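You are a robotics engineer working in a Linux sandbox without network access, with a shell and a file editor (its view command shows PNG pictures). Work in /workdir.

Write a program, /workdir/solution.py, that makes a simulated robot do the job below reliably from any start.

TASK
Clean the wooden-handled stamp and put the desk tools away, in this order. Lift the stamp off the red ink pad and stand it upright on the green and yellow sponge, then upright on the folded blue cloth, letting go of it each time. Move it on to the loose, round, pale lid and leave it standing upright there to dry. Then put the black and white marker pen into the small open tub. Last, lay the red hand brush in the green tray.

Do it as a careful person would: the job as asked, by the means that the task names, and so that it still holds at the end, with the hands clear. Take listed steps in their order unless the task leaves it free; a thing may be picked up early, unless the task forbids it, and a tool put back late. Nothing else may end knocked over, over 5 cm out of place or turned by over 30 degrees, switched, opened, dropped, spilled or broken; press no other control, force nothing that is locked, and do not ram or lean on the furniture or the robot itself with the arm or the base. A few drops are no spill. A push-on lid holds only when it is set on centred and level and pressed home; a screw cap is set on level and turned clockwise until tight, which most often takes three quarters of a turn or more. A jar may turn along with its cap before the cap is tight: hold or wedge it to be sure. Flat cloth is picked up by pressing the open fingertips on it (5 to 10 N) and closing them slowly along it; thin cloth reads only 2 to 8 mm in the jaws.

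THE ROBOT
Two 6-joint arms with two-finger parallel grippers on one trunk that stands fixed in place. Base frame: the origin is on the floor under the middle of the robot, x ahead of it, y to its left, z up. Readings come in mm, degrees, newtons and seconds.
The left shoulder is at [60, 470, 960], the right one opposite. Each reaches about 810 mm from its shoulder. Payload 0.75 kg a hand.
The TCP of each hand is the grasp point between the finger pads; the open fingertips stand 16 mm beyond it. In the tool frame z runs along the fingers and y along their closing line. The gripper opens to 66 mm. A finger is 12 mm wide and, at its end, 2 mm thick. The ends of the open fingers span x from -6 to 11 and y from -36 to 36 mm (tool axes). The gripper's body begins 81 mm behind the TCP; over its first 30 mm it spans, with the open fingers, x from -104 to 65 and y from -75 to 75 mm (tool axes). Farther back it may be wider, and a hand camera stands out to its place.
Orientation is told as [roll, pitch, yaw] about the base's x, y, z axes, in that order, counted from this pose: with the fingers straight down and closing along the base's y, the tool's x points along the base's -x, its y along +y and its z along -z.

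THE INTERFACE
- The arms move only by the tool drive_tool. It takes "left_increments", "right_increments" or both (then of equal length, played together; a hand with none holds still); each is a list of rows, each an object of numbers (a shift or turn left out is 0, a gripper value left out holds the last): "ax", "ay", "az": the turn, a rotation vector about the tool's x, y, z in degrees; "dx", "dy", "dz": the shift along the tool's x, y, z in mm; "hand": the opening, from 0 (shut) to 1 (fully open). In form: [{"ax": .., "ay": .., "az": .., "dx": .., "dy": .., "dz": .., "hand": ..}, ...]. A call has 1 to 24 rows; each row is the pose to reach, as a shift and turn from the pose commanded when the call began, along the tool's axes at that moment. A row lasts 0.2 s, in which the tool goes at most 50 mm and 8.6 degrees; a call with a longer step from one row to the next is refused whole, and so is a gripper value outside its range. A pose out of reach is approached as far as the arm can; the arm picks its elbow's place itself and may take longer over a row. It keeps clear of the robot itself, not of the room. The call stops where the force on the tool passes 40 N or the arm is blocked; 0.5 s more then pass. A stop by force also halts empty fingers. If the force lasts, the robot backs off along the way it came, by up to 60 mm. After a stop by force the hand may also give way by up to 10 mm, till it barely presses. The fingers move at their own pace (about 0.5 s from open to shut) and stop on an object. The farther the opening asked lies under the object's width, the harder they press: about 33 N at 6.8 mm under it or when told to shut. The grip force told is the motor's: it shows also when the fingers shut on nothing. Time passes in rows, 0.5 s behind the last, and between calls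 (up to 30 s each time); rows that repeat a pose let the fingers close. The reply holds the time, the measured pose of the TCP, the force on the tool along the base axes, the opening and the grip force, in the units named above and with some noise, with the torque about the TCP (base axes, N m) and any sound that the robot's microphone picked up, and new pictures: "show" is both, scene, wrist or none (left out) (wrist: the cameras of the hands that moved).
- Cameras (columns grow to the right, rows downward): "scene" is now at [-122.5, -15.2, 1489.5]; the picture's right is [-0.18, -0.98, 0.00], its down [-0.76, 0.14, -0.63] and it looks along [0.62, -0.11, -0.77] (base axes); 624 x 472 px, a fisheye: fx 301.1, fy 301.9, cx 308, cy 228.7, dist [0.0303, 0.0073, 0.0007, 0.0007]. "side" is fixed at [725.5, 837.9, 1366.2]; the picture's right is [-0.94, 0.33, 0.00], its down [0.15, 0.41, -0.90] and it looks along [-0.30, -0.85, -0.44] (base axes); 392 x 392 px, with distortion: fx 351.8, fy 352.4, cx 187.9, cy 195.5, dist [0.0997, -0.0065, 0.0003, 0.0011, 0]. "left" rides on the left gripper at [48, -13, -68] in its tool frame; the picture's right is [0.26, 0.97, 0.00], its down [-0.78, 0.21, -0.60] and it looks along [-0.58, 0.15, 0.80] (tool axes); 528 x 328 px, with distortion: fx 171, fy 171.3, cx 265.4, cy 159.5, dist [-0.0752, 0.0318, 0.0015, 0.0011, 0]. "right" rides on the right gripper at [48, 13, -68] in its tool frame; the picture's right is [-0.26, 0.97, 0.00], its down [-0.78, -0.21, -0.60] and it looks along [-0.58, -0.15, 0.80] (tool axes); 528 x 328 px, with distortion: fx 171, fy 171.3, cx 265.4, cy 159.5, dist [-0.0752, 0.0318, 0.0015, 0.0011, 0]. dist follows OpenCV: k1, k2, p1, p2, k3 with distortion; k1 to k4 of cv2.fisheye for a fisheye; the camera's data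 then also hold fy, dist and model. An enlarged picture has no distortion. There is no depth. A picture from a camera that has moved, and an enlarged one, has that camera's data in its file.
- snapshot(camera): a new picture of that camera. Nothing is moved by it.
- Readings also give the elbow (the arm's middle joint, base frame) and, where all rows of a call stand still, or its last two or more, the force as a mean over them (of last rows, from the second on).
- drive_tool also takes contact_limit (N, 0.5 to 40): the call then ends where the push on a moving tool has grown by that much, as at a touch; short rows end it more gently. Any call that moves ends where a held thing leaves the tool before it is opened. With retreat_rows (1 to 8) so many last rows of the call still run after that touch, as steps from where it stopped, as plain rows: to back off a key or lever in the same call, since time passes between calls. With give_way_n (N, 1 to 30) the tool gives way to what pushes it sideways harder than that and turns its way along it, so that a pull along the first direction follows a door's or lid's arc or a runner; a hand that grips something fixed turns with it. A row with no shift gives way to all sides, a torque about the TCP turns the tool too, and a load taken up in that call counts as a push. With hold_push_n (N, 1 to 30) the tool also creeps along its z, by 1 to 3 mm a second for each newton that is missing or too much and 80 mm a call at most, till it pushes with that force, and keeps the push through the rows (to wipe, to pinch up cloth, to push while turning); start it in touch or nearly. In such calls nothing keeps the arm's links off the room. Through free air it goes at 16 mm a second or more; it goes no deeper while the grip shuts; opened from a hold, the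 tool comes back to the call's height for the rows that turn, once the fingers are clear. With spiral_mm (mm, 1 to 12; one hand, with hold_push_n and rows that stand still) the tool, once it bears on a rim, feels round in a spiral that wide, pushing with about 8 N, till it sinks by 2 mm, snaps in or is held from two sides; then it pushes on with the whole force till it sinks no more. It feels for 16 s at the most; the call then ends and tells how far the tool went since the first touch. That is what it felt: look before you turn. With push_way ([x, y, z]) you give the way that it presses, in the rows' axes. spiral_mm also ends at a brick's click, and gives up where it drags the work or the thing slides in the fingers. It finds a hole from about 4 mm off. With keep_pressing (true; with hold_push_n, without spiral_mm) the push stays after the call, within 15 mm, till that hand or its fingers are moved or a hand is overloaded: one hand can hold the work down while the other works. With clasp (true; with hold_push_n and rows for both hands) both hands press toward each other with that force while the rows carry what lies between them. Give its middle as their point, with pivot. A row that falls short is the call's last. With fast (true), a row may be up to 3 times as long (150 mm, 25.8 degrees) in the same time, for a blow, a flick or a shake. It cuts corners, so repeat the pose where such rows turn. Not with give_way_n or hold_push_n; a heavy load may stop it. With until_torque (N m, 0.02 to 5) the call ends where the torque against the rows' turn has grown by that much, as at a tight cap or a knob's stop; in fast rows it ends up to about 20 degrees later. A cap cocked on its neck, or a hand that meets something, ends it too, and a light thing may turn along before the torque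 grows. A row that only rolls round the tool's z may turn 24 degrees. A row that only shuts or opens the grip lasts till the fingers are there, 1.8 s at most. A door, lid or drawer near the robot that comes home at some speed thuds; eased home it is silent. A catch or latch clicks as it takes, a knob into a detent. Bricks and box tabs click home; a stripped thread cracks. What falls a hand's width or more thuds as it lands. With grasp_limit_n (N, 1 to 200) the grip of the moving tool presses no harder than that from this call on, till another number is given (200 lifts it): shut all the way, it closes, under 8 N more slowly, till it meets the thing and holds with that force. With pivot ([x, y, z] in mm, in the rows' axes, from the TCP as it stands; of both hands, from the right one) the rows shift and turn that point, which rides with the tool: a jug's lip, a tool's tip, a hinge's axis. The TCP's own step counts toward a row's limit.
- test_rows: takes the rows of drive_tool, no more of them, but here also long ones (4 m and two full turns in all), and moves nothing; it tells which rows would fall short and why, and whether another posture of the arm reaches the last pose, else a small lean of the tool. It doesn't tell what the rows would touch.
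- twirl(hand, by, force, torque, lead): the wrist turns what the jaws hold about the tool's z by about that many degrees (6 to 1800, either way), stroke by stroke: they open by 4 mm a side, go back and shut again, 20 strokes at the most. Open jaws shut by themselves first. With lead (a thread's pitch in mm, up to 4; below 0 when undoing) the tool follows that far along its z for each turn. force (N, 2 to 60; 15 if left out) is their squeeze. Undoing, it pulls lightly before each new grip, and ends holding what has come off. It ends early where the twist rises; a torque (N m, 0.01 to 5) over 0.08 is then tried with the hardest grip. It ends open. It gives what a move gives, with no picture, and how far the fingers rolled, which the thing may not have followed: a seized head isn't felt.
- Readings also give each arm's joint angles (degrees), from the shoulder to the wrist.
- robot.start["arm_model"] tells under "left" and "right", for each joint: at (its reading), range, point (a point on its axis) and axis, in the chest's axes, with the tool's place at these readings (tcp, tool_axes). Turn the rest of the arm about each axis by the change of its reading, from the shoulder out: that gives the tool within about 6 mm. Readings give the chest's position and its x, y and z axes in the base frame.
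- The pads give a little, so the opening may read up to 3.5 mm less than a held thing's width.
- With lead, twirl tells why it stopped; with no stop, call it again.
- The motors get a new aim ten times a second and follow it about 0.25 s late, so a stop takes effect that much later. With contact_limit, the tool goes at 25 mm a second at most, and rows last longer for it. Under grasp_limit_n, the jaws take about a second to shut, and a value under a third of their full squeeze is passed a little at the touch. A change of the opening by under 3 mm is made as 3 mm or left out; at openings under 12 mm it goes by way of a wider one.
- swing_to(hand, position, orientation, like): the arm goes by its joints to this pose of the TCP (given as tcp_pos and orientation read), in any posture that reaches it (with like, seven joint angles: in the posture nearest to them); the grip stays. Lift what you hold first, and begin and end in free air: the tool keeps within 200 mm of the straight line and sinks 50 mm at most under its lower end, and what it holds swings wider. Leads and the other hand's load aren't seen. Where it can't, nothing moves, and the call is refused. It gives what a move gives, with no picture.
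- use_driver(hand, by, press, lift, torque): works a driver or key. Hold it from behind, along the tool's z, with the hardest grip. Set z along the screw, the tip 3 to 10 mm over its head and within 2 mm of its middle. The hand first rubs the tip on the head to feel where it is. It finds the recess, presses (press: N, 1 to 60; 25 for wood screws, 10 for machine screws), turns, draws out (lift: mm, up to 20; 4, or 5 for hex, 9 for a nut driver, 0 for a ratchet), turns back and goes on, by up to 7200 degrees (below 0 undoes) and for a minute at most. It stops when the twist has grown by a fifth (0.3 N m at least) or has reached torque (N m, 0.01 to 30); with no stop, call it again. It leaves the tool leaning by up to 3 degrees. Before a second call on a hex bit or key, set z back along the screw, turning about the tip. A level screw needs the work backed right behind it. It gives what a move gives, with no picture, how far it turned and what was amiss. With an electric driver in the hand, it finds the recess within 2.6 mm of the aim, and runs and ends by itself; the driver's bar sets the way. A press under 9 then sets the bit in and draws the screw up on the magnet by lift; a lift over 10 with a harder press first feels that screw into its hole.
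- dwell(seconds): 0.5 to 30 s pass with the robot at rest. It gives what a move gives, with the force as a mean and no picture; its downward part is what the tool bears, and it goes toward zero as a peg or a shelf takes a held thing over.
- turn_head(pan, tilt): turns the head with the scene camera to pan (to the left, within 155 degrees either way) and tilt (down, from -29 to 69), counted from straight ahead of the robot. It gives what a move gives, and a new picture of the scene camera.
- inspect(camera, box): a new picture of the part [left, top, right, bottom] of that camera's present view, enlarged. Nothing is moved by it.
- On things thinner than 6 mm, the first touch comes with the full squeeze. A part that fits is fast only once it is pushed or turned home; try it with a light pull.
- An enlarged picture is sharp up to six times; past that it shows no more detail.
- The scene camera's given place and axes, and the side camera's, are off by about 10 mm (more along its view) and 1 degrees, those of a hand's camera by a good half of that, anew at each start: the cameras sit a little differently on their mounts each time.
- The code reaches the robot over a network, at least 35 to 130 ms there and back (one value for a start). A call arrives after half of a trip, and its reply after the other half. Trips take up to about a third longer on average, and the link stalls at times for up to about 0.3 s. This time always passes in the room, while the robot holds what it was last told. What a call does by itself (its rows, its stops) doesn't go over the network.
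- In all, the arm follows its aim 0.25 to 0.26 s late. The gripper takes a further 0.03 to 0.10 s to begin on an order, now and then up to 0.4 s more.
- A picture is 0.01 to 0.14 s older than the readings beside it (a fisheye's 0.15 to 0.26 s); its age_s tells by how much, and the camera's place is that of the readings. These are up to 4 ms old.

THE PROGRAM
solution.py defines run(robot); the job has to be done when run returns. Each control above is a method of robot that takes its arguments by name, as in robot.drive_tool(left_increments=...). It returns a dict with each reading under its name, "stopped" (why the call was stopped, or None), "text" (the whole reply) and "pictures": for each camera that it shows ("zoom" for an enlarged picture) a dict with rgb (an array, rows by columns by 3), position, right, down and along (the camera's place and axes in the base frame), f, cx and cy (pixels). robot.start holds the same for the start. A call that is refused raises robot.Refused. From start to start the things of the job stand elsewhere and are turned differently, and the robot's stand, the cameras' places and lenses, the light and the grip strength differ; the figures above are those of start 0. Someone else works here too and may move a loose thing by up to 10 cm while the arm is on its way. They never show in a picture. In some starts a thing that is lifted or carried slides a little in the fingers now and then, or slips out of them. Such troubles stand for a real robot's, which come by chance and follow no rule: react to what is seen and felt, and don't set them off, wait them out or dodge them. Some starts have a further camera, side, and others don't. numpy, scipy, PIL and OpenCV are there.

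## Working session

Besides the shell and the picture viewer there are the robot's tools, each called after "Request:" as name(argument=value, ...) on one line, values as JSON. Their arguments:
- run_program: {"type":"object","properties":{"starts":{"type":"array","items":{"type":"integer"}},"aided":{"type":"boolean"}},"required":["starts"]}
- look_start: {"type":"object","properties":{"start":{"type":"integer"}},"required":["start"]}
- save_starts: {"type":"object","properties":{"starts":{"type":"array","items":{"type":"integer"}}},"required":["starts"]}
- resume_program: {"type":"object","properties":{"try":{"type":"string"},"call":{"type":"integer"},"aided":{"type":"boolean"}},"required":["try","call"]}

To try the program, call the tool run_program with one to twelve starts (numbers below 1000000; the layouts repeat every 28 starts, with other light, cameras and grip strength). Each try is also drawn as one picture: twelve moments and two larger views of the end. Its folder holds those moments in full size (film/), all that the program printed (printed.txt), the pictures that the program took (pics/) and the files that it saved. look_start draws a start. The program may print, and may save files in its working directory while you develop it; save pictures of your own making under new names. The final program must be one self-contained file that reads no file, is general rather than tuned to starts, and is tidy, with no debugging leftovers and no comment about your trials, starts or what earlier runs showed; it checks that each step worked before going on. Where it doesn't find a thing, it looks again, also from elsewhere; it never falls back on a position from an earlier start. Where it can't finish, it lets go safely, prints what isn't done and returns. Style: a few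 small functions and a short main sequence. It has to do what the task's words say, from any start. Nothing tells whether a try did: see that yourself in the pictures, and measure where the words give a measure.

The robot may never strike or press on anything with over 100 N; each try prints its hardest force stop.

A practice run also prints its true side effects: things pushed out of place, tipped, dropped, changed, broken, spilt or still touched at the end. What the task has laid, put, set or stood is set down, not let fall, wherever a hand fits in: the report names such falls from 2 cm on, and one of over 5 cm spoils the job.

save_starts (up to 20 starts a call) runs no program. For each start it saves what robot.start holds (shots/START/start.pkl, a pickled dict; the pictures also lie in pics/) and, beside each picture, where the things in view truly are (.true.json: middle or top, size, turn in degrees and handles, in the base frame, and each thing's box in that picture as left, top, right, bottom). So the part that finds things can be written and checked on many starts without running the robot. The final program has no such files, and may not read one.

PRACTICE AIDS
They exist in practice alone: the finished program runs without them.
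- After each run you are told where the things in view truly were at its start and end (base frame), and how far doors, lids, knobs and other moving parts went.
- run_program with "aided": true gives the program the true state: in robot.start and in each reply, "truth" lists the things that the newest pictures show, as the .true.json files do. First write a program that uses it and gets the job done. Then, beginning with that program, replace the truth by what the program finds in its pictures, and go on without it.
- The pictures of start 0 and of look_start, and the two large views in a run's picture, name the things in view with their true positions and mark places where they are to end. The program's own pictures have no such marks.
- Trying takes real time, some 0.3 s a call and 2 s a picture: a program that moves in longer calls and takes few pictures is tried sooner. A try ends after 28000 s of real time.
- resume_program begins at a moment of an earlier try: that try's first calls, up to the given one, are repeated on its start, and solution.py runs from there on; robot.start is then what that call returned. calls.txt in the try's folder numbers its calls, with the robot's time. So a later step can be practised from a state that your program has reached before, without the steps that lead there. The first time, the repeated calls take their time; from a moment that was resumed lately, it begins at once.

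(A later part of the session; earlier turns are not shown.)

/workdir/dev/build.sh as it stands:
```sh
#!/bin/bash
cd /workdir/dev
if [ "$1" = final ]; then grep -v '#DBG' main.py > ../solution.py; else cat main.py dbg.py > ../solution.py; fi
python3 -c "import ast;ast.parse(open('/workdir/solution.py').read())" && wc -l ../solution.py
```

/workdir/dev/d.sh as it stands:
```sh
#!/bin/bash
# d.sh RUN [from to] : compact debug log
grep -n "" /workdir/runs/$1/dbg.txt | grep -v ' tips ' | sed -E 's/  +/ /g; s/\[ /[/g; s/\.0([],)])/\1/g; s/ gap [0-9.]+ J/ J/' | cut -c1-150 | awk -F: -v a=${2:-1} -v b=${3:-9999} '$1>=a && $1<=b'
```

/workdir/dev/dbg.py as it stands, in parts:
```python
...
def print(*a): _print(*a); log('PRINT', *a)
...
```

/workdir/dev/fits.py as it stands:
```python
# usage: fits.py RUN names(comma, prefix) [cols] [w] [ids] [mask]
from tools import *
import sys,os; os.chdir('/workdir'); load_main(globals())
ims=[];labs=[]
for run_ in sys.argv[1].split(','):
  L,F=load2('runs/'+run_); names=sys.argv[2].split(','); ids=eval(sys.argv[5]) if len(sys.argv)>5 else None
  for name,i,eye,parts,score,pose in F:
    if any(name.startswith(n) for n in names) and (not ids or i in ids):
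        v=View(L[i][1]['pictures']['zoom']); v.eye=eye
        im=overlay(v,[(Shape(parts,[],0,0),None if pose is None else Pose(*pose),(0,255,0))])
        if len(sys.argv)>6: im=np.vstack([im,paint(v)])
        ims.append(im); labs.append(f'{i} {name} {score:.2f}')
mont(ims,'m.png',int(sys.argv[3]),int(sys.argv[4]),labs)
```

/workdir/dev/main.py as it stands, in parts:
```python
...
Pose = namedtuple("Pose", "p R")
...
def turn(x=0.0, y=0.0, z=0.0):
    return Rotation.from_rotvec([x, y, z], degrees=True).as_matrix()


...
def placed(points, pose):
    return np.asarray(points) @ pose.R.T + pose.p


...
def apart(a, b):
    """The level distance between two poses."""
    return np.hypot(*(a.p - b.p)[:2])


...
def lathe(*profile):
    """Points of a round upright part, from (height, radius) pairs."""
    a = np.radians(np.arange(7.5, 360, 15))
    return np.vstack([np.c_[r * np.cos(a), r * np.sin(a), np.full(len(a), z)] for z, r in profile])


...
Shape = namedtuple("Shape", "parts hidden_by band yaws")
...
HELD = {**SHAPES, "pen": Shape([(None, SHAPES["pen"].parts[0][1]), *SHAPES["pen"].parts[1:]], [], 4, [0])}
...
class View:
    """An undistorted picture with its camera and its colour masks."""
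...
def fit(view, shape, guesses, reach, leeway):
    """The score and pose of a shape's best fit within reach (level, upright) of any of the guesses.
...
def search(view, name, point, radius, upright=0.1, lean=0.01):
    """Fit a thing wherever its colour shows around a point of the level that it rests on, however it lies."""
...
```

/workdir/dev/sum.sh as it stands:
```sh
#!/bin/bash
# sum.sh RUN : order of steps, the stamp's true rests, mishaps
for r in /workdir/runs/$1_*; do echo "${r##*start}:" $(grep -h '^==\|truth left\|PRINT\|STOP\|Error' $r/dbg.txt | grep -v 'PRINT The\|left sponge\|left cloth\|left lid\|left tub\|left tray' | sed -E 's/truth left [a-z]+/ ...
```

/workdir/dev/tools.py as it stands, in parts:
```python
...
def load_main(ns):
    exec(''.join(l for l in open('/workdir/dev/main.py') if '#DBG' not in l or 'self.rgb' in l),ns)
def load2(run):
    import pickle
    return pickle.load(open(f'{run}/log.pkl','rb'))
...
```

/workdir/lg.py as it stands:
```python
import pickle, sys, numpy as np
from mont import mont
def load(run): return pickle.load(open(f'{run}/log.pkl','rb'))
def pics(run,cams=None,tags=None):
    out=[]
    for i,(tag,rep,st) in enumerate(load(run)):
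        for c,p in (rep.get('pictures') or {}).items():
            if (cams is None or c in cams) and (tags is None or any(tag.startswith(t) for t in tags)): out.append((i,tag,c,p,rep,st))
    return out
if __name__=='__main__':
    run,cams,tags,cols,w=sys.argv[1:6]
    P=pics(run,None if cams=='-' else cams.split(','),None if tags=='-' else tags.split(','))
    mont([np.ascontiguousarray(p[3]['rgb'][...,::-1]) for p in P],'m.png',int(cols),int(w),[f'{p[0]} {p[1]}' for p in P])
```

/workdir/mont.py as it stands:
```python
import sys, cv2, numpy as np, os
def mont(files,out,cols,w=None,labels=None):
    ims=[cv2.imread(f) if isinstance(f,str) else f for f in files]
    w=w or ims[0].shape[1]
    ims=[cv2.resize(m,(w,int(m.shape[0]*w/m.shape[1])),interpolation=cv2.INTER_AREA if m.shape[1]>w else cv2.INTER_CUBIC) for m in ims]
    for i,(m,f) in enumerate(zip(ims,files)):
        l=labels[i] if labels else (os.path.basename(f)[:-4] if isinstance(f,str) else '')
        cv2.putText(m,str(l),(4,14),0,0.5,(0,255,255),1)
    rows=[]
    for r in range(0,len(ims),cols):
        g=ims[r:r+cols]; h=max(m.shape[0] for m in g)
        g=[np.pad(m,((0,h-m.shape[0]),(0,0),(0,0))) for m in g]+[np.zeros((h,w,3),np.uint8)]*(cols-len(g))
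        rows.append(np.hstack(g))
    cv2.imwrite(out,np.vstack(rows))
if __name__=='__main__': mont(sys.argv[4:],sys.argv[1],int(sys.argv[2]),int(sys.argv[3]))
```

View /workdir/m.png

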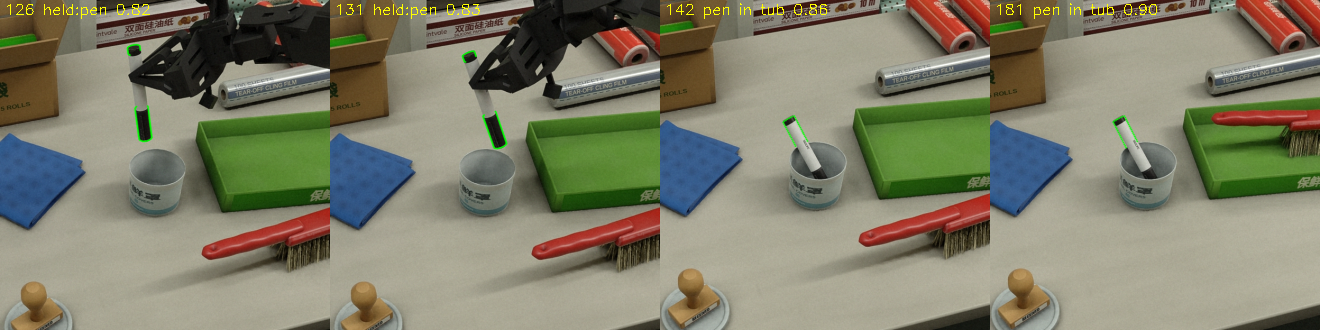

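```bash
cd /workdir && dev/build.sh
```

```text
862 ../solution.py
```

Request:
run_program(starts=[49,51,55,56,59,61,64,74,80], aided=true)

```text
start 49: the program ran to its end; ended at 389 s after 230 calls; force stops 0; side effects: none; picture: runs/020_start49/film.png
truly, at the start (base frame, mm): rubber stamp middle [274.0, 67.0, 913.0], turned -90.0 degrees; sponge middle [528.0, 109.0, 876.0]; folded cleaning cloth middle [547.0, -76.0, 870.0], turned -86.0 degrees; lid middle [290.0, -93.0, 865.0], turned -90.0 degrees; marker pen middle [291.0, -234.0, 869.0], turned -18.0 degrees; tub top [417.0, -237.0, 864.0], turned -98.0 degrees; hand brush middle [244.0, -495.0, 899.0], turned -93.0 degrees; display tray top [445.0, -587.0, 864.0], turned -106.0 degrees; small bowl cover tub middle [417.0, -237.0, 894.0], turned -98.0 degrees; display tray middle [445.0, -587.0, 880.0], turned -106.0 degrees; delivery note middle [420.0, 267.0, 860.0], turned -90.0 degrees; kitchen scale middle [555.0, 442.0, 869.0], turned 0.0 degrees; empty label core middle [530.0, 247.0, 891.0], turned -90.0 degrees
truly, at the end (base frame, mm): rubber stamp middle [293.0, -90.0, 908.0], turned -58.0 degrees; sponge middle [528.0, 109.0, 876.0]; folded cleaning cloth middle [547.0, -76.0, 870.0], turned -86.0 degrees; lid middle [291.0, -92.0, 865.0], turned -90.0 degrees; marker pen middle [427.0, -223.0, 919.0], turned -127.0 degrees; tub top [415.0, -233.0, 864.0], turned -99.0 degrees; hand brush middle [244.0, -495.0, 899.0], turned -93.0 degrees; display tray top [445.0, -587.0, 864.0], turned -106.0 degrees; kitchen scale middle [555.0, 442.0, 869.0], turned 0.0 degrees; delivery note middle [420.0, 267.0, 860.0], turned -90.0 degrees; empty label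 core middle [530.0, 247.0, 891.0], turned -90.0 degrees
truly, parts that move: kitchen scale tare button slides from 0 (shut) to 2 (open) mm: -0 at the start, -0 to -0 on the way, -0 at the end; top bench drawer slides from 0 (shut) to 400 (open) mm: 0 at the start, 0 to 0 on the way, 0 at the end; front carton flap turns from 0 (shut) to 150 (open) degrees: 128 at the start, 128 to 128 on the way, 128 at the end; clear key slides from 0 (shut) to 4 (open) mm: -0 at the start, -0 to -0 on the way, -0 at the end; left carton flap turns from 0 (shut) to 150 (open) degrees: 108 at the start, 108 to 108 on the way, 108 at the end; print key slides from 0 (shut) to 4 (open) mm: -0 at the start, -0 to -0 on the way, -0 at the end; station power switch turns from -12 (shut) to 12 (open) degrees: 12 at the start, 12 to 12 on the way, 12 at the end; right carton flap turns from 0 (shut) to 150 (open) degrees: 112 at the start, 112 to 112 on the way, 112 at the end
The stamp is on the sponge.
The stamp is on the cloth.
The stamp is on the lid.
pen to tub: the pen is nowhere to be seen
pen to tub: the pen is nowhere to be seen
pen to tub: the pen is nowhere to be seen
pen to tub: the pen is nowhere to be seen
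pen to tub: the pen is nowhere to be seen
Not done: pen to tub, brush to tray

start 51: the program ran to its end; ended at 243 s after 193 calls; force stops 0; side effects: none; picture: runs/020_start51/film.png
truly, at the start (base frame, mm): rubber stamp middle [274.0, 88.0, 913.0], turned -90.0 degrees; sponge middle [471.0, 89.0, 876.0]; folded cleaning cloth middle [572.0, -104.0, 870.0], turned 42.0 degrees; lid middle [290.0, -72.0, 865.0], turned -90.0 degrees; marker pen middle [267.0, -226.0, 869.0], turned -18.0 degrees; tub top [470.0, -294.0, 864.0], turned -156.0 degrees; hand brush middle [309.0, -431.0, 899.0], turned -84.0 degrees; display tray top [471.0, -561.0, 864.0], turned -100.0 degrees; small bowl cover tub middle [470.0, -294.0, 894.0], turned -156.0 degrees; kitchen scale middle [555.0, 463.0, 869.0], turned 0.0 degrees; delivery note middle [420.0, 288.0, 860.0], turned -90.0 degrees; display tray middle [471.0, -561.0, 880.0], turned -100.0 degrees; empty label core middle [530.0, 268.0, 891.0], turned -90.0 degrees; kitchen scale tare button middle [610.0, 377.0, 879.0], slid to -0.0 (shut 0.0, open 2.0); print key middle [693.0, 312.0, 901.0], slid to -0.0 (shut 0.0, open 4.0); clear key middle [693.0, 254.0, 901.0], slid to -0.0 (shut 0.0, open 4.0)
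truly, at the end (base frame, mm): rubber stamp middle [292.0, -67.0, 908.0], turned -67.0 degrees; sponge middle [471.0, 88.0, 876.0]; folded cleaning cloth middle [571.0, -105.0, 870.0], turned 42.0 degrees; lid middle [290.0, -71.0, 865.0], turned -90.0 degrees; marker pen middle [481.0, -279.0, 918.0], turned -146.0 degrees; tub top [469.0, -292.0, 864.0], turned -155.0 degrees; hand brush middle [485.0, -559.0, 903.0], turned -101.0 degrees; display tray top [471.0, -561.0, 864.0], turned -100.0 degrees; kitchen scale middle [555.0, 463.0, 869.0], turned 0.0 degrees; delivery note middle [420.0, 288.0, 860.0], turned -90.0 degrees; empty label core middle [530.0, 268.0, 891.0], turned -90.0 degrees
truly, parts that move: kitchen scale tare button slides from 0 (shut) to 2 (open) mm: -0 at the start, -0 to -0 on the way, -0 at the end; print key slides from 0 (shut) to 4 (open) mm: -0 at the start, -0 to -0 on the way, -0 at the end; clear key slides from 0 (shut) to 4 (open) mm: -0 at the start, -0 to -0 on the way, -0 at the end; top bench drawer slides from 0 (shut) to 400 (open) mm: 0 at the start, 0 to 0 on the way, 0 at the end; front carton flap turns from 0 (shut) to 150 (open) degrees: 128 at the start, 128 to 128 on the way, 128 at the end; left carton flap turns from 0 (shut) to 150 (open) degrees: 108 at the start, 108 to 108 on the way, 108 at the end; station power switch turns from -12 (shut) to 12 (open) degrees: 12 at the start, 12 to 12 on the way, 12 at the end; right carton flap turns from 0 (shut) to 150 (open) degrees: 112 at the start, 112 to 112 on the way, 112 at the end
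The stamp is on the sponge.
The stamp is on the cloth.
The stamp is on the lid.
The pen is in the tub.
The brush is in the tray.
Done.

start 55: the program ran to its end; ended at 246 s after 180 calls; force stops 0; side effects: none; picture: runs/020_start55/film.png
truly, at the start (base frame, mm): rubber stamp middle [274.0, 179.0, 913.0], turned -90.0 degrees; sponge middle [571.0, 244.0, 876.0]; folded cleaning cloth middle [583.0, 16.0, 870.0], turned 82.0 degrees; lid middle [290.0, 19.0, 865.0], turned -90.0 degrees; marker pen middle [267.0, -108.0, 869.0], turned -72.0 degrees; tub top [373.0, -138.0, 864.0], turned 120.0 degrees; hand brush middle [236.0, -414.0, 899.0], turned 102.0 degrees; display tray top [462.0, -445.0, 864.0], turned 74.0 degrees; small bowl cover tub middle [373.0, -138.0, 894.0], turned 120.0 degrees; ink pad middle [310.0, 179.0, 868.0], turned -90.0 degrees; display tray middle [462.0, -445.0, 880.0], turned 74.0 degrees; front carton flap middle [694.0, 105.0, 1007.0], turned to 128.0 degrees (shut 0.0, open 150.0); delivery note middle [420.0, 379.0, 860.0], turned -90.0 degrees
truly, at the end (base frame, mm): rubber stamp middle [295.0, 18.0, 908.0], turned -101.0 degrees; sponge middle [570.0, 244.0, 876.0]; folded cleaning cloth middle [582.0, 16.0, 870.0], turned 82.0 degrees; lid middle [290.0, 17.0, 865.0], turned -90.0 degrees; marker pen middle [386.0, -123.0, 918.0], turned -131.0 degrees; tub top [375.0, -135.0, 864.0], turned 119.0 degrees; hand brush middle [465.0, -459.0, 903.0], turned 68.0 degrees; display tray top [462.0, -445.0, 864.0], turned 74.0 degrees; delivery note middle [420.0, 379.0, 860.0], turned -90.0 degrees; kitchen scale middle [555.0, 554.0, 869.0], turned 0.0 degrees; empty label core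 middle [530.0, 359.0, 891.0], turned -90.0 degrees
truly, parts that move: front carton flap turns from 0 (shut) to 150 (open) degrees: 128 at the start, 128 to 128 on the way, 128 at the end; kitchen scale tare button slides from 0 (shut) to 2 (open) mm: -0 at the start, -0 to -0 on the way, -0 at the end; top bench drawer slides from 0 (shut) to 400 (open) mm: 0 at the start, 0 to 0 on the way, 0 at the end; left carton flap turns from 0 (shut) to 150 (open) degrees: 108 at the start, 108 to 108 on the way, 108 at the end; clear key slides from 0 (shut) to 4 (open) mm: -0 at the start, -0 to -0 on the way, -0 at the end; station power switch turns from -12 (shut) to 12 (open) degrees: 12 at the start, 12 to 12 on the way, 12 at the end; print key slides from 0 (shut) to 4 (open) mm: -0 at the start, -0 to -0 on the way, -0 at the end; right carton flap turns from 0 (shut) to 150 (open) degrees: 112 at the start, 112 to 112 on the way, 112 at the end
The stamp is on the sponge.
The stamp is on the cloth.
The stamp is on the lid.
The pen is in the tub.
The brush is in the tray.
Done.

start 56: the program ran to its end; ended at 293 s after 221 calls; force stops 0; side effects: none; picture: runs/020_start56/film.png
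truly, at the start (base frame, mm): rubber stamp middle [424.0, 299.0, 913.0], turned -90.0 degrees; sponge middle [625.0, 342.0, 876.0]; folded cleaning cloth middle [732.0, 168.0, 870.0], turned -83.0 degrees; lid middle [440.0, 139.0, 865.0], turned -90.0 degrees; marker pen middle [421.0, 17.0, 869.0], turned -161.0 degrees; tub top [557.0, 36.0, 864.0], turned -102.0 degrees; hand brush middle [459.0, -280.0, 899.0], turned -99.0 degrees; display tray top [639.0, -253.0, 864.0], turned -94.0 degrees; ink pad middle [460.0, 299.0, 868.0], turned -90.0 degrees; small bowl cover tub middle [557.0, 36.0, 894.0], turned -102.0 degrees
truly, at the end (base frame, mm): rubber stamp middle [439.0, 134.0, 908.0], turned -105.0 degrees; sponge middle [624.0, 342.0, 876.0]; folded cleaning cloth middle [732.0, 168.0, 870.0], turned -83.0 degrees; lid middle [439.0, 140.0, 865.0], turned -90.0 degrees; marker pen middle [561.0, 54.0, 919.0], turned 80.0 degrees; tub top [558.0, 39.0, 864.0], turned -102.0 degrees; hand brush middle [615.0, -236.0, 903.0], turned -95.0 degrees; display tray top [639.0, -253.0, 864.0], turned -94.0 degrees; delivery note middle [570.0, 499.0, 860.0], turned -90.0 degrees; ink pad middle [457.0, 294.0, 868.0], turned -89.0 degrees
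truly, parts that move: top bench drawer slides from 0 (shut) to 400 (open) mm: 0 at the start, 0 to 0 on the way, 0 at the end; front carton flap turns from 0 (shut) to 150 (open) degrees: 128 at the start, 128 to 128 on the way, 128 at the end; clear key slides from 0 (shut) to 4 (open) mm: -0 at the start, -0 to -0 on the way, -0 at the end; kitchen scale tare button slides from 0 (shut) to 2 (open) mm: -0 at the start, -0 to -0 on the way, -0 at the end; left carton flap turns from 0 (shut) to 150 (open) degrees: 108 at the start, 108 to 108 on the way, 108 at the end; right carton flap turns from 0 (shut) to 150 (open) degrees: 112 at the start, 112 to 112 on the way, 112 at the end; back carton flap turns from 0 (shut) to 150 (open) degrees: 102 at the start, 102 to 102 on the way, 102 at the end; right cupboard door turns from 0 (shut) to 105 (open) degrees: 0 at the start, 0 to 0 on the way, 0 at the end
The stamp is on the sponge.
The stamp is on the cloth.
The stamp is on the lid.
pen to tub: the pen is not where it was
The pen is in the tub.
The brush is in the tray.
Done.

start 59: the program ran to its end; ended at 239 s after 190 calls; force stops 0; side effects: none; picture: runs/020_start59/film.png
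truly, at the start (base frame, mm): rubber stamp middle [274.0, 105.0, 913.0], turned -90.0 degrees; sponge middle [567.0, 187.0, 876.0]; folded cleaning cloth middle [569.0, -5.0, 870.0], turned -47.0 degrees; lid middle [290.0, -55.0, 865.0], turned -90.0 degrees; marker pen middle [268.0, -188.0, 869.0], turned 21.0 degrees; tub top [539.0, -206.0, 864.0], turned -124.0 degrees; hand brush middle [251.0, -505.0, 899.0], turned 79.0 degrees; display tray top [455.0, -497.0, 864.0], turned 99.0 degrees; ink pad middle [310.0, 105.0, 868.0], turned -90.0 degrees; small bowl cover tub middle [539.0, -206.0, 894.0], turned -124.0 degrees; delivery note middle [420.0, 305.0, 860.0], turned -90.0 degrees; display tray middle [455.0, -497.0, 880.0], turned 99.0 degrees; empty label core middle [530.0, 285.0, 891.0], turned -90.0 degrees; front carton flap middle [694.0, 55.0, 1007.0], turned to 128.0 degrees (shut 0.0, open 150.0)
truly, at the end (base frame, mm): rubber stamp middle [295.0, -54.0, 908.0], turned -61.0 degrees; sponge middle [566.0, 187.0, 876.0]; folded cleaning cloth middle [568.0, -6.0, 870.0], turned -47.0 degrees; lid middle [291.0, -52.0, 865.0], turned -90.0 degrees; marker pen middle [547.0, -190.0, 919.0], turned 52.0 degrees; tub top [544.0, -208.0, 864.0], turned -123.0 degrees; hand brush middle [455.0, -507.0, 903.0], turned 97.0 degrees; display tray top [455.0, -497.0, 864.0], turned 99.0 degrees; kitchen scale middle [555.0, 480.0, 869.0], turned 0.0 degrees; delivery note middle [420.0, 305.0, 860.0], turned -90.0 degrees; empty label core middle [530.0, 285.0, 891.0], turned -90.0 degrees
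truly, parts that move: front carton flap turns from 0 (shut) to 150 (open) degrees: 128 at the start, 128 to 128 on the way, 128 at the end; kitchen scale tare button slides from 0 (shut) to 2 (open) mm: -0 at the start, -0 to -0 on the way, -0 at the end; top bench drawer slides from 0 (shut) to 400 (open) mm: 0 at the start, 0 to 0 on the way, 0 at the end; left carton flap turns from 0 (shut) to 150 (open) degrees: 108 at the start, 108 to 108 on the way, 108 at the end; clear key slides from 0 (shut) to 4 (open) mm: -0 at the start, -0 to -0 on the way, -0 at the end; station power switch turns from -12 (shut) to 12 (open) degrees: 12 at the start, 12 to 12 on the way, 12 at the end; print key slides from 0 (shut) to 4 (open) mm: -0 at the start, -0 to -0 on the way, -0 at the end; right carton flap turns from 0 (shut) to 150 (open) degrees: 112 at the start, 112 to 112 on the way, 112 at the end
The stamp is on the sponge.
The stamp is on the cloth.
The stamp is on the lid.
The pen is in the tub.
The brush is in the tray.
Done.

start 61: the program ran to its end; ended at 309 s after 233 calls; force stops 0; side effects: none; picture: runs/020_start61/film.png
truly, at the start (base frame, mm): rubber stamp middle [324.0, 124.0, 913.0], turned -90.0 degrees; sponge middle [514.0, 187.0, 876.0]; folded cleaning cloth middle [612.0, -5.0, 870.0], turned -142.0 degrees; lid middle [340.0, -36.0, 865.0], turned -90.0 degrees; marker pen middle [330.0, -291.0, 869.0], turned 85.0 degrees; tub top [416.0, -190.0, 864.0], turned -47.0 degrees; hand brush middle [271.0, -384.0, 899.0], turned -93.0 degrees; display tray top [478.0, -564.0, 864.0], turned 113.0 degrees; small bowl cover tub middle [416.0, -190.0, 894.0], turned -47.0 degrees; delivery note middle [470.0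, 324.0, 860.0], turned -90.0 degrees; kitchen scale middle [605.0, 499.0, 869.0], turned 0.0 degrees; empty label core middle [580.0, 304.0, 891.0], turned -90.0 degrees; kitchen scale tare button middle [660.0, 413.0, 879.0], slid to -0.0 (shut 0.0, open 2.0); print key middle [743.0, 362.0, 901.0], slid to -0.0 (shut 0.0, open 4.0); display tray middle [478.0, -564.0, 880.0], turned 113.0 degrees; top bench drawer middle [481.0, 302.0, 728.0], slid to 0.0 (shut 0.0, open 400.0)
truly, at the end (base frame, mm): rubber stamp middle [345.0, -35.0, 908.0], turned -66.0 degrees; sponge middle [510.0, 187.0, 876.0]; folded cleaning cloth middle [610.0, -6.0, 870.0], turned -142.0 degrees; lid middle [340.0, -35.0, 865.0], turned -90.0 degrees; marker pen middle [426.0, -172.0, 918.0], turned 57.0 degrees; tub top [418.0, -187.0, 864.0], turned -48.0 degrees; hand brush middle [478.0, -553.0, 903.0], turned -71.0 degrees; display tray top [478.0, -564.0, 864.0], turned 113.0 degrees; delivery note middle [470.0, 324.0, 860.0], turned -90.0 degrees; kitchen scale middle [605.0, 499.0, 869.0], turned 0.0 degrees
truly, parts that move: kitchen scale tare button slides from 0 (shut) to 2 (open) mm: -0 at the start, -0 to -0 on the way, -0 at the end; print key slides from 0 (shut) to 4 (open) mm: -0 at the start, -0 to -0 on the way, -0 at the end; top bench drawer slides from 0 (shut) to 400 (open) mm: 0 at the start, 0 to 0 on the way, 0 at the end; front carton flap turns from 0 (shut) to 150 (open) degrees: 128 at the start, 128 to 128 on the way, 128 at the end; clear key slides from 0 (shut) to 4 (open) mm: -0 at the start, -0 to -0 on the way, -0 at the end; station power switch turns from -12 (shut) to 12 (open) degrees: 12 at the start, 12 to 12 on the way, 12 at the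 end; right carton flap turns from 0 (shut) to 150 (open) degrees: 112 at the start, 112 to 112 on the way, 112 at the end; left carton flap turns from 0 (shut) to 150 (open) degrees: 108 at the start, 108 to 108 on the way, 108 at the end
The stamp is on the sponge.
The stamp is on the cloth.
The stamp is on the lid.
The pen is in the tub.
The brush is in the tray.
Done.

start 64: the program ran to its end; ended at 231 s after 175 calls; force stops 0; side effects: none; picture: runs/020_start64/film.png
truly, at the start (base frame, mm): rubber stamp middle [424.0, 296.0, 913.0], turned -90.0 degrees; sponge middle [735.0, 362.0, 876.0]; folded cleaning cloth middle [666.0, 156.0, 870.0], turned 133.0 degrees; lid middle [440.0, 136.0, 865.0], turned -90.0 degrees; marker pen middle [381.0, -114.0, 869.0], turned 92.0 degrees; tub top [428.0, 21.0, 864.0], turned 112.0 degrees; hand brush middle [383.0, -387.0, 899.0], turned 79.0 degrees; display tray top [619.0, -284.0, 864.0], turned -83.0 degrees; small bowl cover tub middle [428.0, 21.0, 894.0], turned 112.0 degrees; ink pad middle [460.0, 296.0, 868.0], turned -90.0 degrees
truly, at the end (base frame, mm): rubber stamp middle [441.0, 135.0, 908.0], turned -108.0 degrees; sponge middle [735.0, 361.0, 876.0]; folded cleaning cloth middle [664.0, 155.0, 870.0], turned 133.0 degrees; lid middle [441.0, 135.0, 865.0], turned -90.0 degrees; marker pen middle [430.0, 41.0, 918.0], turned 77.0 degrees; tub top [429.0, 24.0, 864.0], turned 112.0 degrees; hand brush middle [585.0, -297.0, 903.0], turned 97.0 degrees; display tray top [619.0, -284.0, 864.0], turned -83.0 degrees; delivery note middle [570.0, 496.0, 860.0], turned -90.0 degrees; ink pad middle [459.0, 294.0, 868.0], turned -90.0 degrees
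truly, parts that move: top bench drawer slides from 0 (shut) to 400 (open) mm: 0 at the start, 0 to 0 on the way, 0 at the end; front carton flap turns from 0 (shut) to 150 (open) degrees: 128 at the start, 128 to 128 on the way, 128 at the end; left carton flap turns from 0 (shut) to 150 (open) degrees: 108 at the start, 108 to 108 on the way, 108 at the end; clear key slides from 0 (shut) to 4 (open) mm: -0 at the start, -0 to -0 on the way, -0 at the end; station power switch turns from -12 (shut) to 12 (open) degrees: 12 at the start, 12 to 12 on the way, 12 at the end; kitchen scale tare button slides from 0 (shut) to 2 (open) mm: -0 at the start, -0 to -0 on the way, -0 at the end; print key slides from 0 (shut) to 4 (open) mm: -0 at the start, -0 to -0 on the way, -0 at the end; right carton flap turns from 0 (shut) to 150 (open) degrees: 112 at the start, 112 to 112 on the way, 112 at the end
The stamp is on the sponge.
The stamp is on the cloth.
The stamp is on the lid.
The pen is in the tub.
The brush is in the tray.
Done.

start 74: the program ran to its end; ended at 255 s after 196 calls; force stops 0; side effects: none; picture: runs/020_start74/film.png
truly, at the start (base frame, mm): rubber stamp middle [274.0, 38.0, 913.0], turned -90.0 degrees; sponge middle [462.0, 107.0, 876.0]; folded cleaning cloth middle [537.0, -86.0, 870.0], turned -71.0 degrees; lid middle [290.0, -122.0, 865.0], turned -90.0 degrees; marker pen middle [270.0, -292.0, 869.0], turned -90.0 degrees; tub top [486.0, -271.0, 864.0], turned 144.0 degrees; hand brush middle [232.0, -593.0, 899.0], turned -91.0 degrees; display tray top [380.0, -569.0, 864.0], turned -95.0 degrees; small bowl cover tub middle [486.0, -271.0, 894.0], turned 144.0 degrees; kitchen scale middle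 [555.0, 413.0, 869.0], turned 0.0 degrees; delivery note middle [420.0, 238.0, 860.0], turned -90.0 degrees; display tray middle [380.0, -569.0, 880.0], turned -95.0 degrees; empty label core middle [530.0, 218.0, 891.0], turned -90.0 degrees; kitchen scale tare button middle [610.0, 327.0, 879.0], slid to -0.0 (shut 0.0, open 2.0)
truly, at the end (base frame, mm): rubber stamp middle [293.0, -119.0, 908.0], turned -73.0 degrees; sponge middle [460.0, 107.0, 876.0]; folded cleaning cloth middle [537.0, -87.0, 870.0], turned -72.0 degrees; lid middle [291.0, -122.0, 865.0], turned -90.0 degrees; marker pen middle [496.0, -255.0, 918.0], turned -132.0 degrees; tub top [486.0, -268.0, 864.0], turned 144.0 degrees; hand brush middle [401.0, -576.0, 903.0], turned -94.0 degrees; display tray top [380.0, -569.0, 864.0], turned -95.0 degrees; kitchen scale middle [555.0, 413.0, 869.0], turned 0.0 degrees; delivery note middle [420.0, 238.0, 860.0], turned -90.0 degrees
truly, parts that move: kitchen scale tare button slides from 0 (shut) to 2 (open) mm: -0 at the start, -0 to -0 on the way, -0 at the end; top bench drawer slides from 0 (shut) to 400 (open) mm: 0 at the start, 0 to 0 on the way, 0 at the end; front carton flap turns from 0 (shut) to 150 (open) degrees: 128 at the start, 128 to 128 on the way, 128 at the end; clear key slides from 0 (shut) to 4 (open) mm: -0 at the start, -0 to -0 on the way, -0 at the end; left carton flap turns from 0 (shut) to 150 (open) degrees: 108 at the start, 108 to 108 on the way, 108 at the end; right carton flap turns from 0 (shut) to 150 (open) degrees: 112 at the start, 112 to 112 on the way, 112 at the end; left cupboard door turns from 0 (shut) to 105 (open) degrees: 0 at the start, 0 to 0 on the way, 0 at the end; right cupboard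 door turns from 0 (shut) to 105 (open) degrees: 0 at the start, 0 to 0 on the way, 0 at the end
The stamp is on the sponge.
The stamp is on the cloth.
The stamp is on the lid.
The pen is in the tub.
The brush is in the tray.
Done.

start 80: the program ran to its end; ended at 259 s after 186 calls; force stops 0; side effects: none; picture: runs/020_start80/film.png
truly, at the start (base frame, mm): rubber stamp middle [274.0, 28.0, 913.0], turned -90.0 degrees; sponge middle [559.0, 115.0, 876.0]; folded cleaning cloth middle [545.0, -70.0, 870.0], turned -175.0 degrees; lid middle [290.0, -132.0, 865.0], turned -90.0 degrees; marker pen middle [250.0, -314.0, 869.0], turned -86.0 degrees; tub top [518.0, -287.0, 864.0], turned -1.0 degrees; hand brush middle [300.0, -546.0, 899.0], turned 87.0 degrees; display tray top [504.0, -529.0, 864.0], turned 96.0 degrees; kitchen scale middle [555.0, 403.0, 869.0], turned 0.0 degrees; display tray middle [504.0, -529.0, 880.0], turned 96.0 degrees; small bowl cover tub middle [518.0, -287.0, 894.0], turned -1.0 degrees; delivery note middle [420.0, 228.0, 860.0], turned -90.0 degrees; kitchen scale tare button middle [610.0, 317.0, 879.0], slid to -0.0 (shut 0.0, open 2.0); empty label core middle [530.0, 208.0, 891.0], turned -90.0 degrees; print key middle [693.0, 362.0, 901.0], slid to -0.0 (shut 0.0, open 4.0); clear key middle [693.0, 304.0, 901.0], slid to -0.0 (shut 0.0, open 4.0)
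truly, at the end (base frame, mm): rubber stamp middle [291.0, -130.0, 908.0], turned -63.0 degrees; sponge middle [559.0, 115.0, 876.0]; folded cleaning cloth middle [545.0, -71.0, 870.0], turned -175.0 degrees; lid middle [291.0, -131.0, 865.0], turned -90.0 degrees; marker pen middle [531.0, -273.0, 918.0], turned -135.0 degrees; tub top [519.0, -285.0, 864.0], turned -1.0 degrees; hand brush middle [517.0, -549.0, 903.0], turned 97.0 degrees; display tray top [504.0, -529.0, 864.0], turned 96.0 degrees; kitchen scale middle [555.0, 403.0, 869.0], turned 0.0 degrees
truly, parts that move: kitchen scale tare button slides from 0 (shut) to 2 (open) mm: -0 at the start, -0 to -0 on the way, -0 at the end; print key slides from 0 (shut) to 4 (open) mm: -0 at the start, -0 to -0 on the way, -0 at the end; clear key slides from 0 (shut) to 4 (open) mm: -0 at the start, -0 to -0 on the way, -0 at the end; top bench drawer slides from 0 (shut) to 400 (open) mm: 0 at the start, 0 to 0 on the way, 0 at the end; front carton flap turns from 0 (shut) to 150 (open) degrees: 128 at the start, 128 to 128 on the way, 128 at the end; left carton flap turns from 0 (shut) to 150 (open) degrees: 108 at the start, 108 to 108 on the way, 108 at the end; right carton flap turns from 0 (shut) to 150 (open) degrees: 112 at the start, 112 to 112 on the way, 112 at the end; right cupboard door turns from 0 (shut) to 105 (open) degrees: 0 at the start, 0 to 0 on the way, 0 at the end
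The stamp is on the sponge.
The stamp is on the cloth.
The stamp is on the lid.
The pen is in the tub.
The brush is in the tray.
Done.
```

```bash
cd /workdir && dev/sum.sh 020; grep 'pen in tub' runs/020_start49/dbg.txt | head -3; python3 dev/fits.py 020_start49 "pen in" 2 450 "[$(grep 'pen in tub' runs/020_start49/dbg.txt | head -2 | sed -E 's/.*fit#([0-9]+).*/\1/' | tr '\n' ',')]" mask; dev/d.sh 020_start61 | grep '==\|dz\|truth down\|held:\|offset\|truth left [sbp][tre]' | cut -c1-130
```

```text
49: sponge L; [521 101 931] -66 0;cloth L; [534 -67 919] -76 0;lid R; [293 -90 908] -58 0;tub R; [427 -223 919] -127 59;PRINT pen to tub: the pen is nowhere to be seen;PRINT pen to tub: the pen is nowhere to be seen;PRINT pen to tub: the pen is nowhere to be seen;PRINT pen to tub: the pen is nowhere to be seen;PRINT pen to tub: the pen is nowhere to be seen;PRINT Not done: pen to tub brush to tray;
51: sponge L; [480 89 931] -72 0;cloth R; [573 -103 919] -90 0;lid R; [292 -67 908] -67 0;tub R; [481 -279 918] -146 47;tray R; [485 -559 903] -101 0;PRINT Done.;
55: sponge L; [569 234 931] -63 0;cloth L; [570 16 919] -80 0;lid L; [295 18 908] -101 0;tub R; [386 -123 918] -131 56;tray R; [465 -459 903] 68 0;PRINT Done.;
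56: sponge L; [631 343 931] -78 0;cloth L; [724 171 919] -88 0;lid L; [439 134 908] -105 0;tub R;PRINT pen to tub: the pen is not where it was;tub R; [561 54 919] 80 84;tray R; [615 -236 903] -95 0;PRINT Done.;
59: sponge L; [566 178 931] -59 0;cloth L; [582 -8 919] -79 0;lid R; [295 -54 908] -61 0;tub R; [547 -190 919] 52 114;tray R; [455 -507 903] 97 0;PRINT Done.;
61: sponge L; [508 171 931] -71 1;sponge L; [513 188 931] -71 0;cloth L; [583 6 919] -80 0;lid R; [345 -35 908] -66 0;tub R; [426 -172 918] 57 49;tray R; [478 -553 903] -71 0;PRINT Done.;
64: sponge L; [736 357 931] -75 0;cloth L; [652 153 919] -95 0;lid L; [441 135 908] -108 0;tub R; [430 41 918] 77 46;tray R; [585 -297 903] 97 0;PRINT Done.;
74: sponge L; [468 108 931] -71 0;cloth R; [536 -84 919] -87 0;lid R; [293 -119 908] -73 0;tub R; [496 -255 918] -132 48;tray R; [401 -576 903] -94 0;PRINT Done.;
80: sponge L; [564 117 931] -64 0;cloth L; [537 -69 919] -77 0;lid R; [291 -130 908] -63 0;tub R; [531 -273 918] -135 47;tray R; [517 -549 903] 97 0;PRINT Done.;
   fit#144 pen in tub 0.47 ([426, -234, 860], 57) None
   fit#162 pen in tub 0.34 ([425, -233, 860], 57) None
   fit#179 pen in tub 0.43 ([425, -233, 860], 57) None
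17:== stamp sponge left
39: fit#26 held:stamp 0.37 ([547, 187, 936], 116) [15. 2.7 0. ] [0. -0. 2.] ([519, 191, 976], -70, 5)
45: fit#31 held:stamp 0.34 ([532, 184, 938], 116) [0.6 0.5 0. ] [0. -0. 0.] ([503, 187, 979], -71, 6)
51: truth down stamp ([504, 181, 930], -71, 8)
52: dz -3.6
58: truth left stamp ([508, 171, 931], -71, 1)
62: offset [2.5 -19.8]
66:== stamp sponge left
89: fit#61 held:stamp 0.45 ([532, 189, 941], 110) [3.4 1.6 0. ] [0. -0. -1.] ([508, 191, 981], -70, 2)
94: truth down stamp ([511, 184, 929], -70, 2)
95: dz -2.6
101: truth left stamp ([513, 188, 931], -71, 0)
105: offset [-7.9 -3.2]
110:== stamp cloth left
133: fit#90 held:stamp 0.28 ([624, -15, 924], 100) [11.5 -11.7 0. ] [-0. -0. 4.] ([593, -5, 966], -80, 3)
142: fit#98 held:stamp 0.30 ([612, -1, 923], 102) [-0.1 0.8 0. ] [-0. -0. 1.] ([581, 8, 965], -80, 2)
147: truth down stamp ([583, 6, 919], -80, 1)
148: dz 0.2
154: truth left stamp ([583, 6, 919], -80, 0)
158: offset [-7.8 27.8]
163:== stamp lid right
188: fit#131 held:stamp 0.32 ([343, -44, 914], 107) [-12.8 -0.3 -0. ] [0. -0. -7.] ([330, -36, 949], -66, 5)
195: fit#137 held:stamp 0.28 ([356, -43, 913], 103) [1. 0. -0.] [0. -0. -3.] ([343, -35, 949], -66, 5)
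200: truth down stamp ([342, -36, 909], -66, 5)
201: dz 6.0
207: truth left stamp ([345, -35, 908], -66, 0)
211: offset [7.1 -0.4]
225:== pen tub right
249: fit#180 held:pen 0.44 ([471, -184, 1021], 43) [27.2 -5.8 -0.3] [4. 9. -5.] ([436, -178, 1035], 57, 66)
255: fit#185 held:pen 0.44 ([451, -184, 1024], 43) [-2.5 0.8 0.1] [0. -0. 1.] ([418, -178, 1037], 57, 67)
259: truth down pen ([419, -181, 935], 57, 65)
260: dz -0.2
266: truth left pen ([426, -172, 918], 57, 49)
275:== brush tray right
296: fit#213 held:brush 0.79 ([501, -575, 939], 107) [4.2 -2.6 0.6] [-1. -1. -4.] ([484, -553, 976], -72, 2)
300: fit#216 held:brush 0.76 ([491, -573, 938], 109) [-1.2 0.3 -0. ] [0. -0. 0.] ([476, -554, 975], -70, 0)
305: truth down brush ([478, -553, 903], -71, 2)
306: dz 1.1
312: truth left brush ([478, -553, 903], -71, 0)
320: offset [6.8 0. ]
```

View /workdir/m.png

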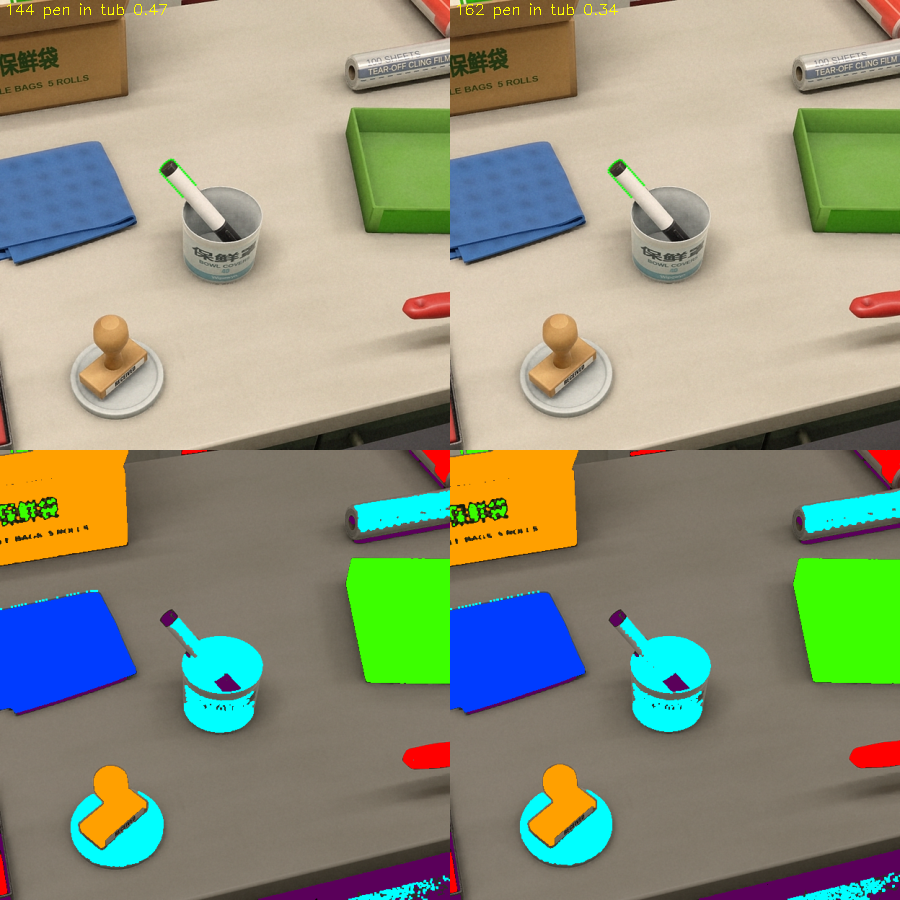

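```bash
cd /workdir/dev && cat > t_pen.py <<'E'
from tools import *
import os,glob; os.chdir('/workdir'); load_main(globals())
for r in sorted(glob.glob('runs/019_start*')+glob.glob('runs/020_start*')+glob.glob('runs/014_start1*')):
    L,F=load2(r); tub=None; row=[]
    for name,i,eye,parts,score,pose in F:
        if name=='tub' and score>0.25: tub=Pose(*pose)
        if name=='pen in tub' and len(row)<3:
            view=View(L[i][1]['pictures']['zoom'])
            s,p=search(view,'pen',tub.p,200)
            row.append(f'{score:.2f}/lying {s:.2f}@{apart(p,tub) if p else -1:.0f}')
    print(r[5:],' | '.join(row))
E
python3 t_pen.py
```

```text
014_start11 0.00/lying 0.91@145 | 0.98/lying 0.06@64 | 0.98/lying 0.07@64
014_start14 0.91/lying 0.83@190 | 0.00/lying 0.81@190 | 0.98/lying 0.08@58
014_start16 0.00/lying 0.61@207 | 0.98/lying 0.04@79 | 0.98/lying 0.04@80
014_start17 0.00/lying 0.87@153 | 0.98/lying 0.11@84 | 0.98/lying 0.06@84
014_start18 0.00/lying -0.39@18 | 0.95/lying 0.14@99 | 0.98/lying 0.14@99
014_start19 0.00/lying 0.83@178 | 0.00/lying 0.85@201 | 0.98/lying 0.14@77
019_start49 0.00/lying 0.79@130 | 0.00/lying 0.79@130 | 0.00/lying 0.79@130
019_start50 0.90/lying 0.04@71 | 0.90/lying 0.03@269
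019_start51 0.86/lying 0.15@95 | 0.90/lying 0.17@95
019_start52 0.89/lying 0.19@96 | 0.89/lying 0.21@97
019_start53 0.90/lying 0.06@56 | 0.90/lying 0.09@57
019_start54 0.90/lying 0.03@66 | 0.90/lying 0.04@67
019_start55 0.90/lying 0.31@80 | 0.90/lying 0.31@80
019_start57 0.89/lying 0.10@56 | 0.89/lying 0.08@58
019_start69 0.90/lying 0.06@77 | 0.90/lying 0.07@76
019_start70 0.90/lying 0.10@63 | 0.90/lying 0.10@63
020_start49 0.47/lying 0.24@87 | 0.34/lying 0.25@87 | 0.43/lying 0.24@87
020_start51 0.81/lying 0.14@90 | 0.83/lying 0.14@91
020_start55 0.89/lying 0.29@79 | 0.89/lying 0.30@79
020_start56 0.00/lying 0.85@127 | 0.85/lying 0.04@62 | 0.82/lying 0.02@62
020_start59 0.90/lying 0.14@73 | 0.90/lying 0.14@73
020_start61 0.90/lying 0.02@270 | 0.90/lying 0.03@271
020_start64 0.90/lying 0.03@76 | 0.90/lying 0.03@76
020_start74 0.83/lying 0.14@84 | 0.87/lying 0.09@84
020_start80 0.80/lying 0.11@97 | 0.80/lying 0.13@97
```

```bash
cd /workdir/dev && cat > t_pen.py <<'E'
from tools import *
import os,glob; os.chdir('/workdir'); load_main(globals())
def sooty_in_tub(flip):
    leaning = Pose(np.array([24.0, 0.0, 52.0]), turn(y=-47) @ turn(z=flip))
    parts = [(colour, placed(points, leaning)) for colour, points in HELD["pen"].parts]
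    return Shape(parts + [(None, lathe((0, 41), (67, 43)))], [], 4, range(0, 360, 6))
for r in sorted(glob.glob('runs/019_start*')+glob.glob('runs/020_start*')+glob.glob('runs/013_start7*')+glob.glob('runs/014_start4*')):
    L,F=load2(r); tub=None; row=[]
    for name,i,eye,parts,score,pose in F:
        if name=='tub' and score>0.25: tub=Pose(*pose)
        if name=='pen in tub' and len(row)<2:
            view=View(L[i][1]['pictures']['zoom']); guesses=[Pose(tub.p, turn(z=yaw)) for yaw in range(0, 360, 6)]
            s=[fit(view, sooty_in_tub(flip), guesses, (8, 0), (5, 5, 3, 3, 3, 5))[0] for flip in (0, 180)]
            row.append(f'{score:.2f}/{s[0]:.2f},{s[1]:.2f}')
    print(r[5:],' | '.join(row))
E
python3 t_pen.py
```

```text
013_start7 0.00/0.00,0.00 | 0.00/0.00,0.00
014_start4 0.00/0.00,0.00 | 0.93/0.00,0.76
019_start49 0.00/0.00,0.00 | 0.00/0.00,0.00
019_start50 0.90/0.90,0.76 | 0.90/0.90,0.75
019_start51 0.86/0.00,0.65 | 0.90/0.00,0.65
019_start52 0.89/0.00,0.76 | 0.89/0.10,0.76
019_start53 0.90/0.90,0.76 | 0.90/0.90,0.76
019_start54 0.90/0.90,0.76 | 0.90/0.90,0.76
019_start55 0.90/0.00,0.76 | 0.90/0.00,0.76
019_start57 0.89/0.89,0.76 | 0.89/0.89,0.76
019_start69 0.90/0.90,0.76 | 0.90/0.90,0.76
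019_start70 0.90/0.90,0.75 | 0.90/0.90,0.75
020_start49 0.47/0.00,0.76 | 0.34/0.00,0.76
020_start51 0.81/0.58,0.65 | 0.83/0.21,0.65
020_start55 0.89/0.00,0.76 | 0.89/0.00,0.76
020_start56 0.00/0.00,0.00 | 0.85/0.85,0.75
020_start59 0.90/0.90,0.75 | 0.90/0.90,0.75
020_start61 0.90/0.90,0.68 | 0.90/0.90,0.68
020_start64 0.90/0.90,0.76 | 0.90/0.90,0.76
020_start74 0.83/0.00,0.65 | 0.87/0.00,0.75
020_start80 0.80/0.00,0.63 | 0.80/0.00,0.65
```

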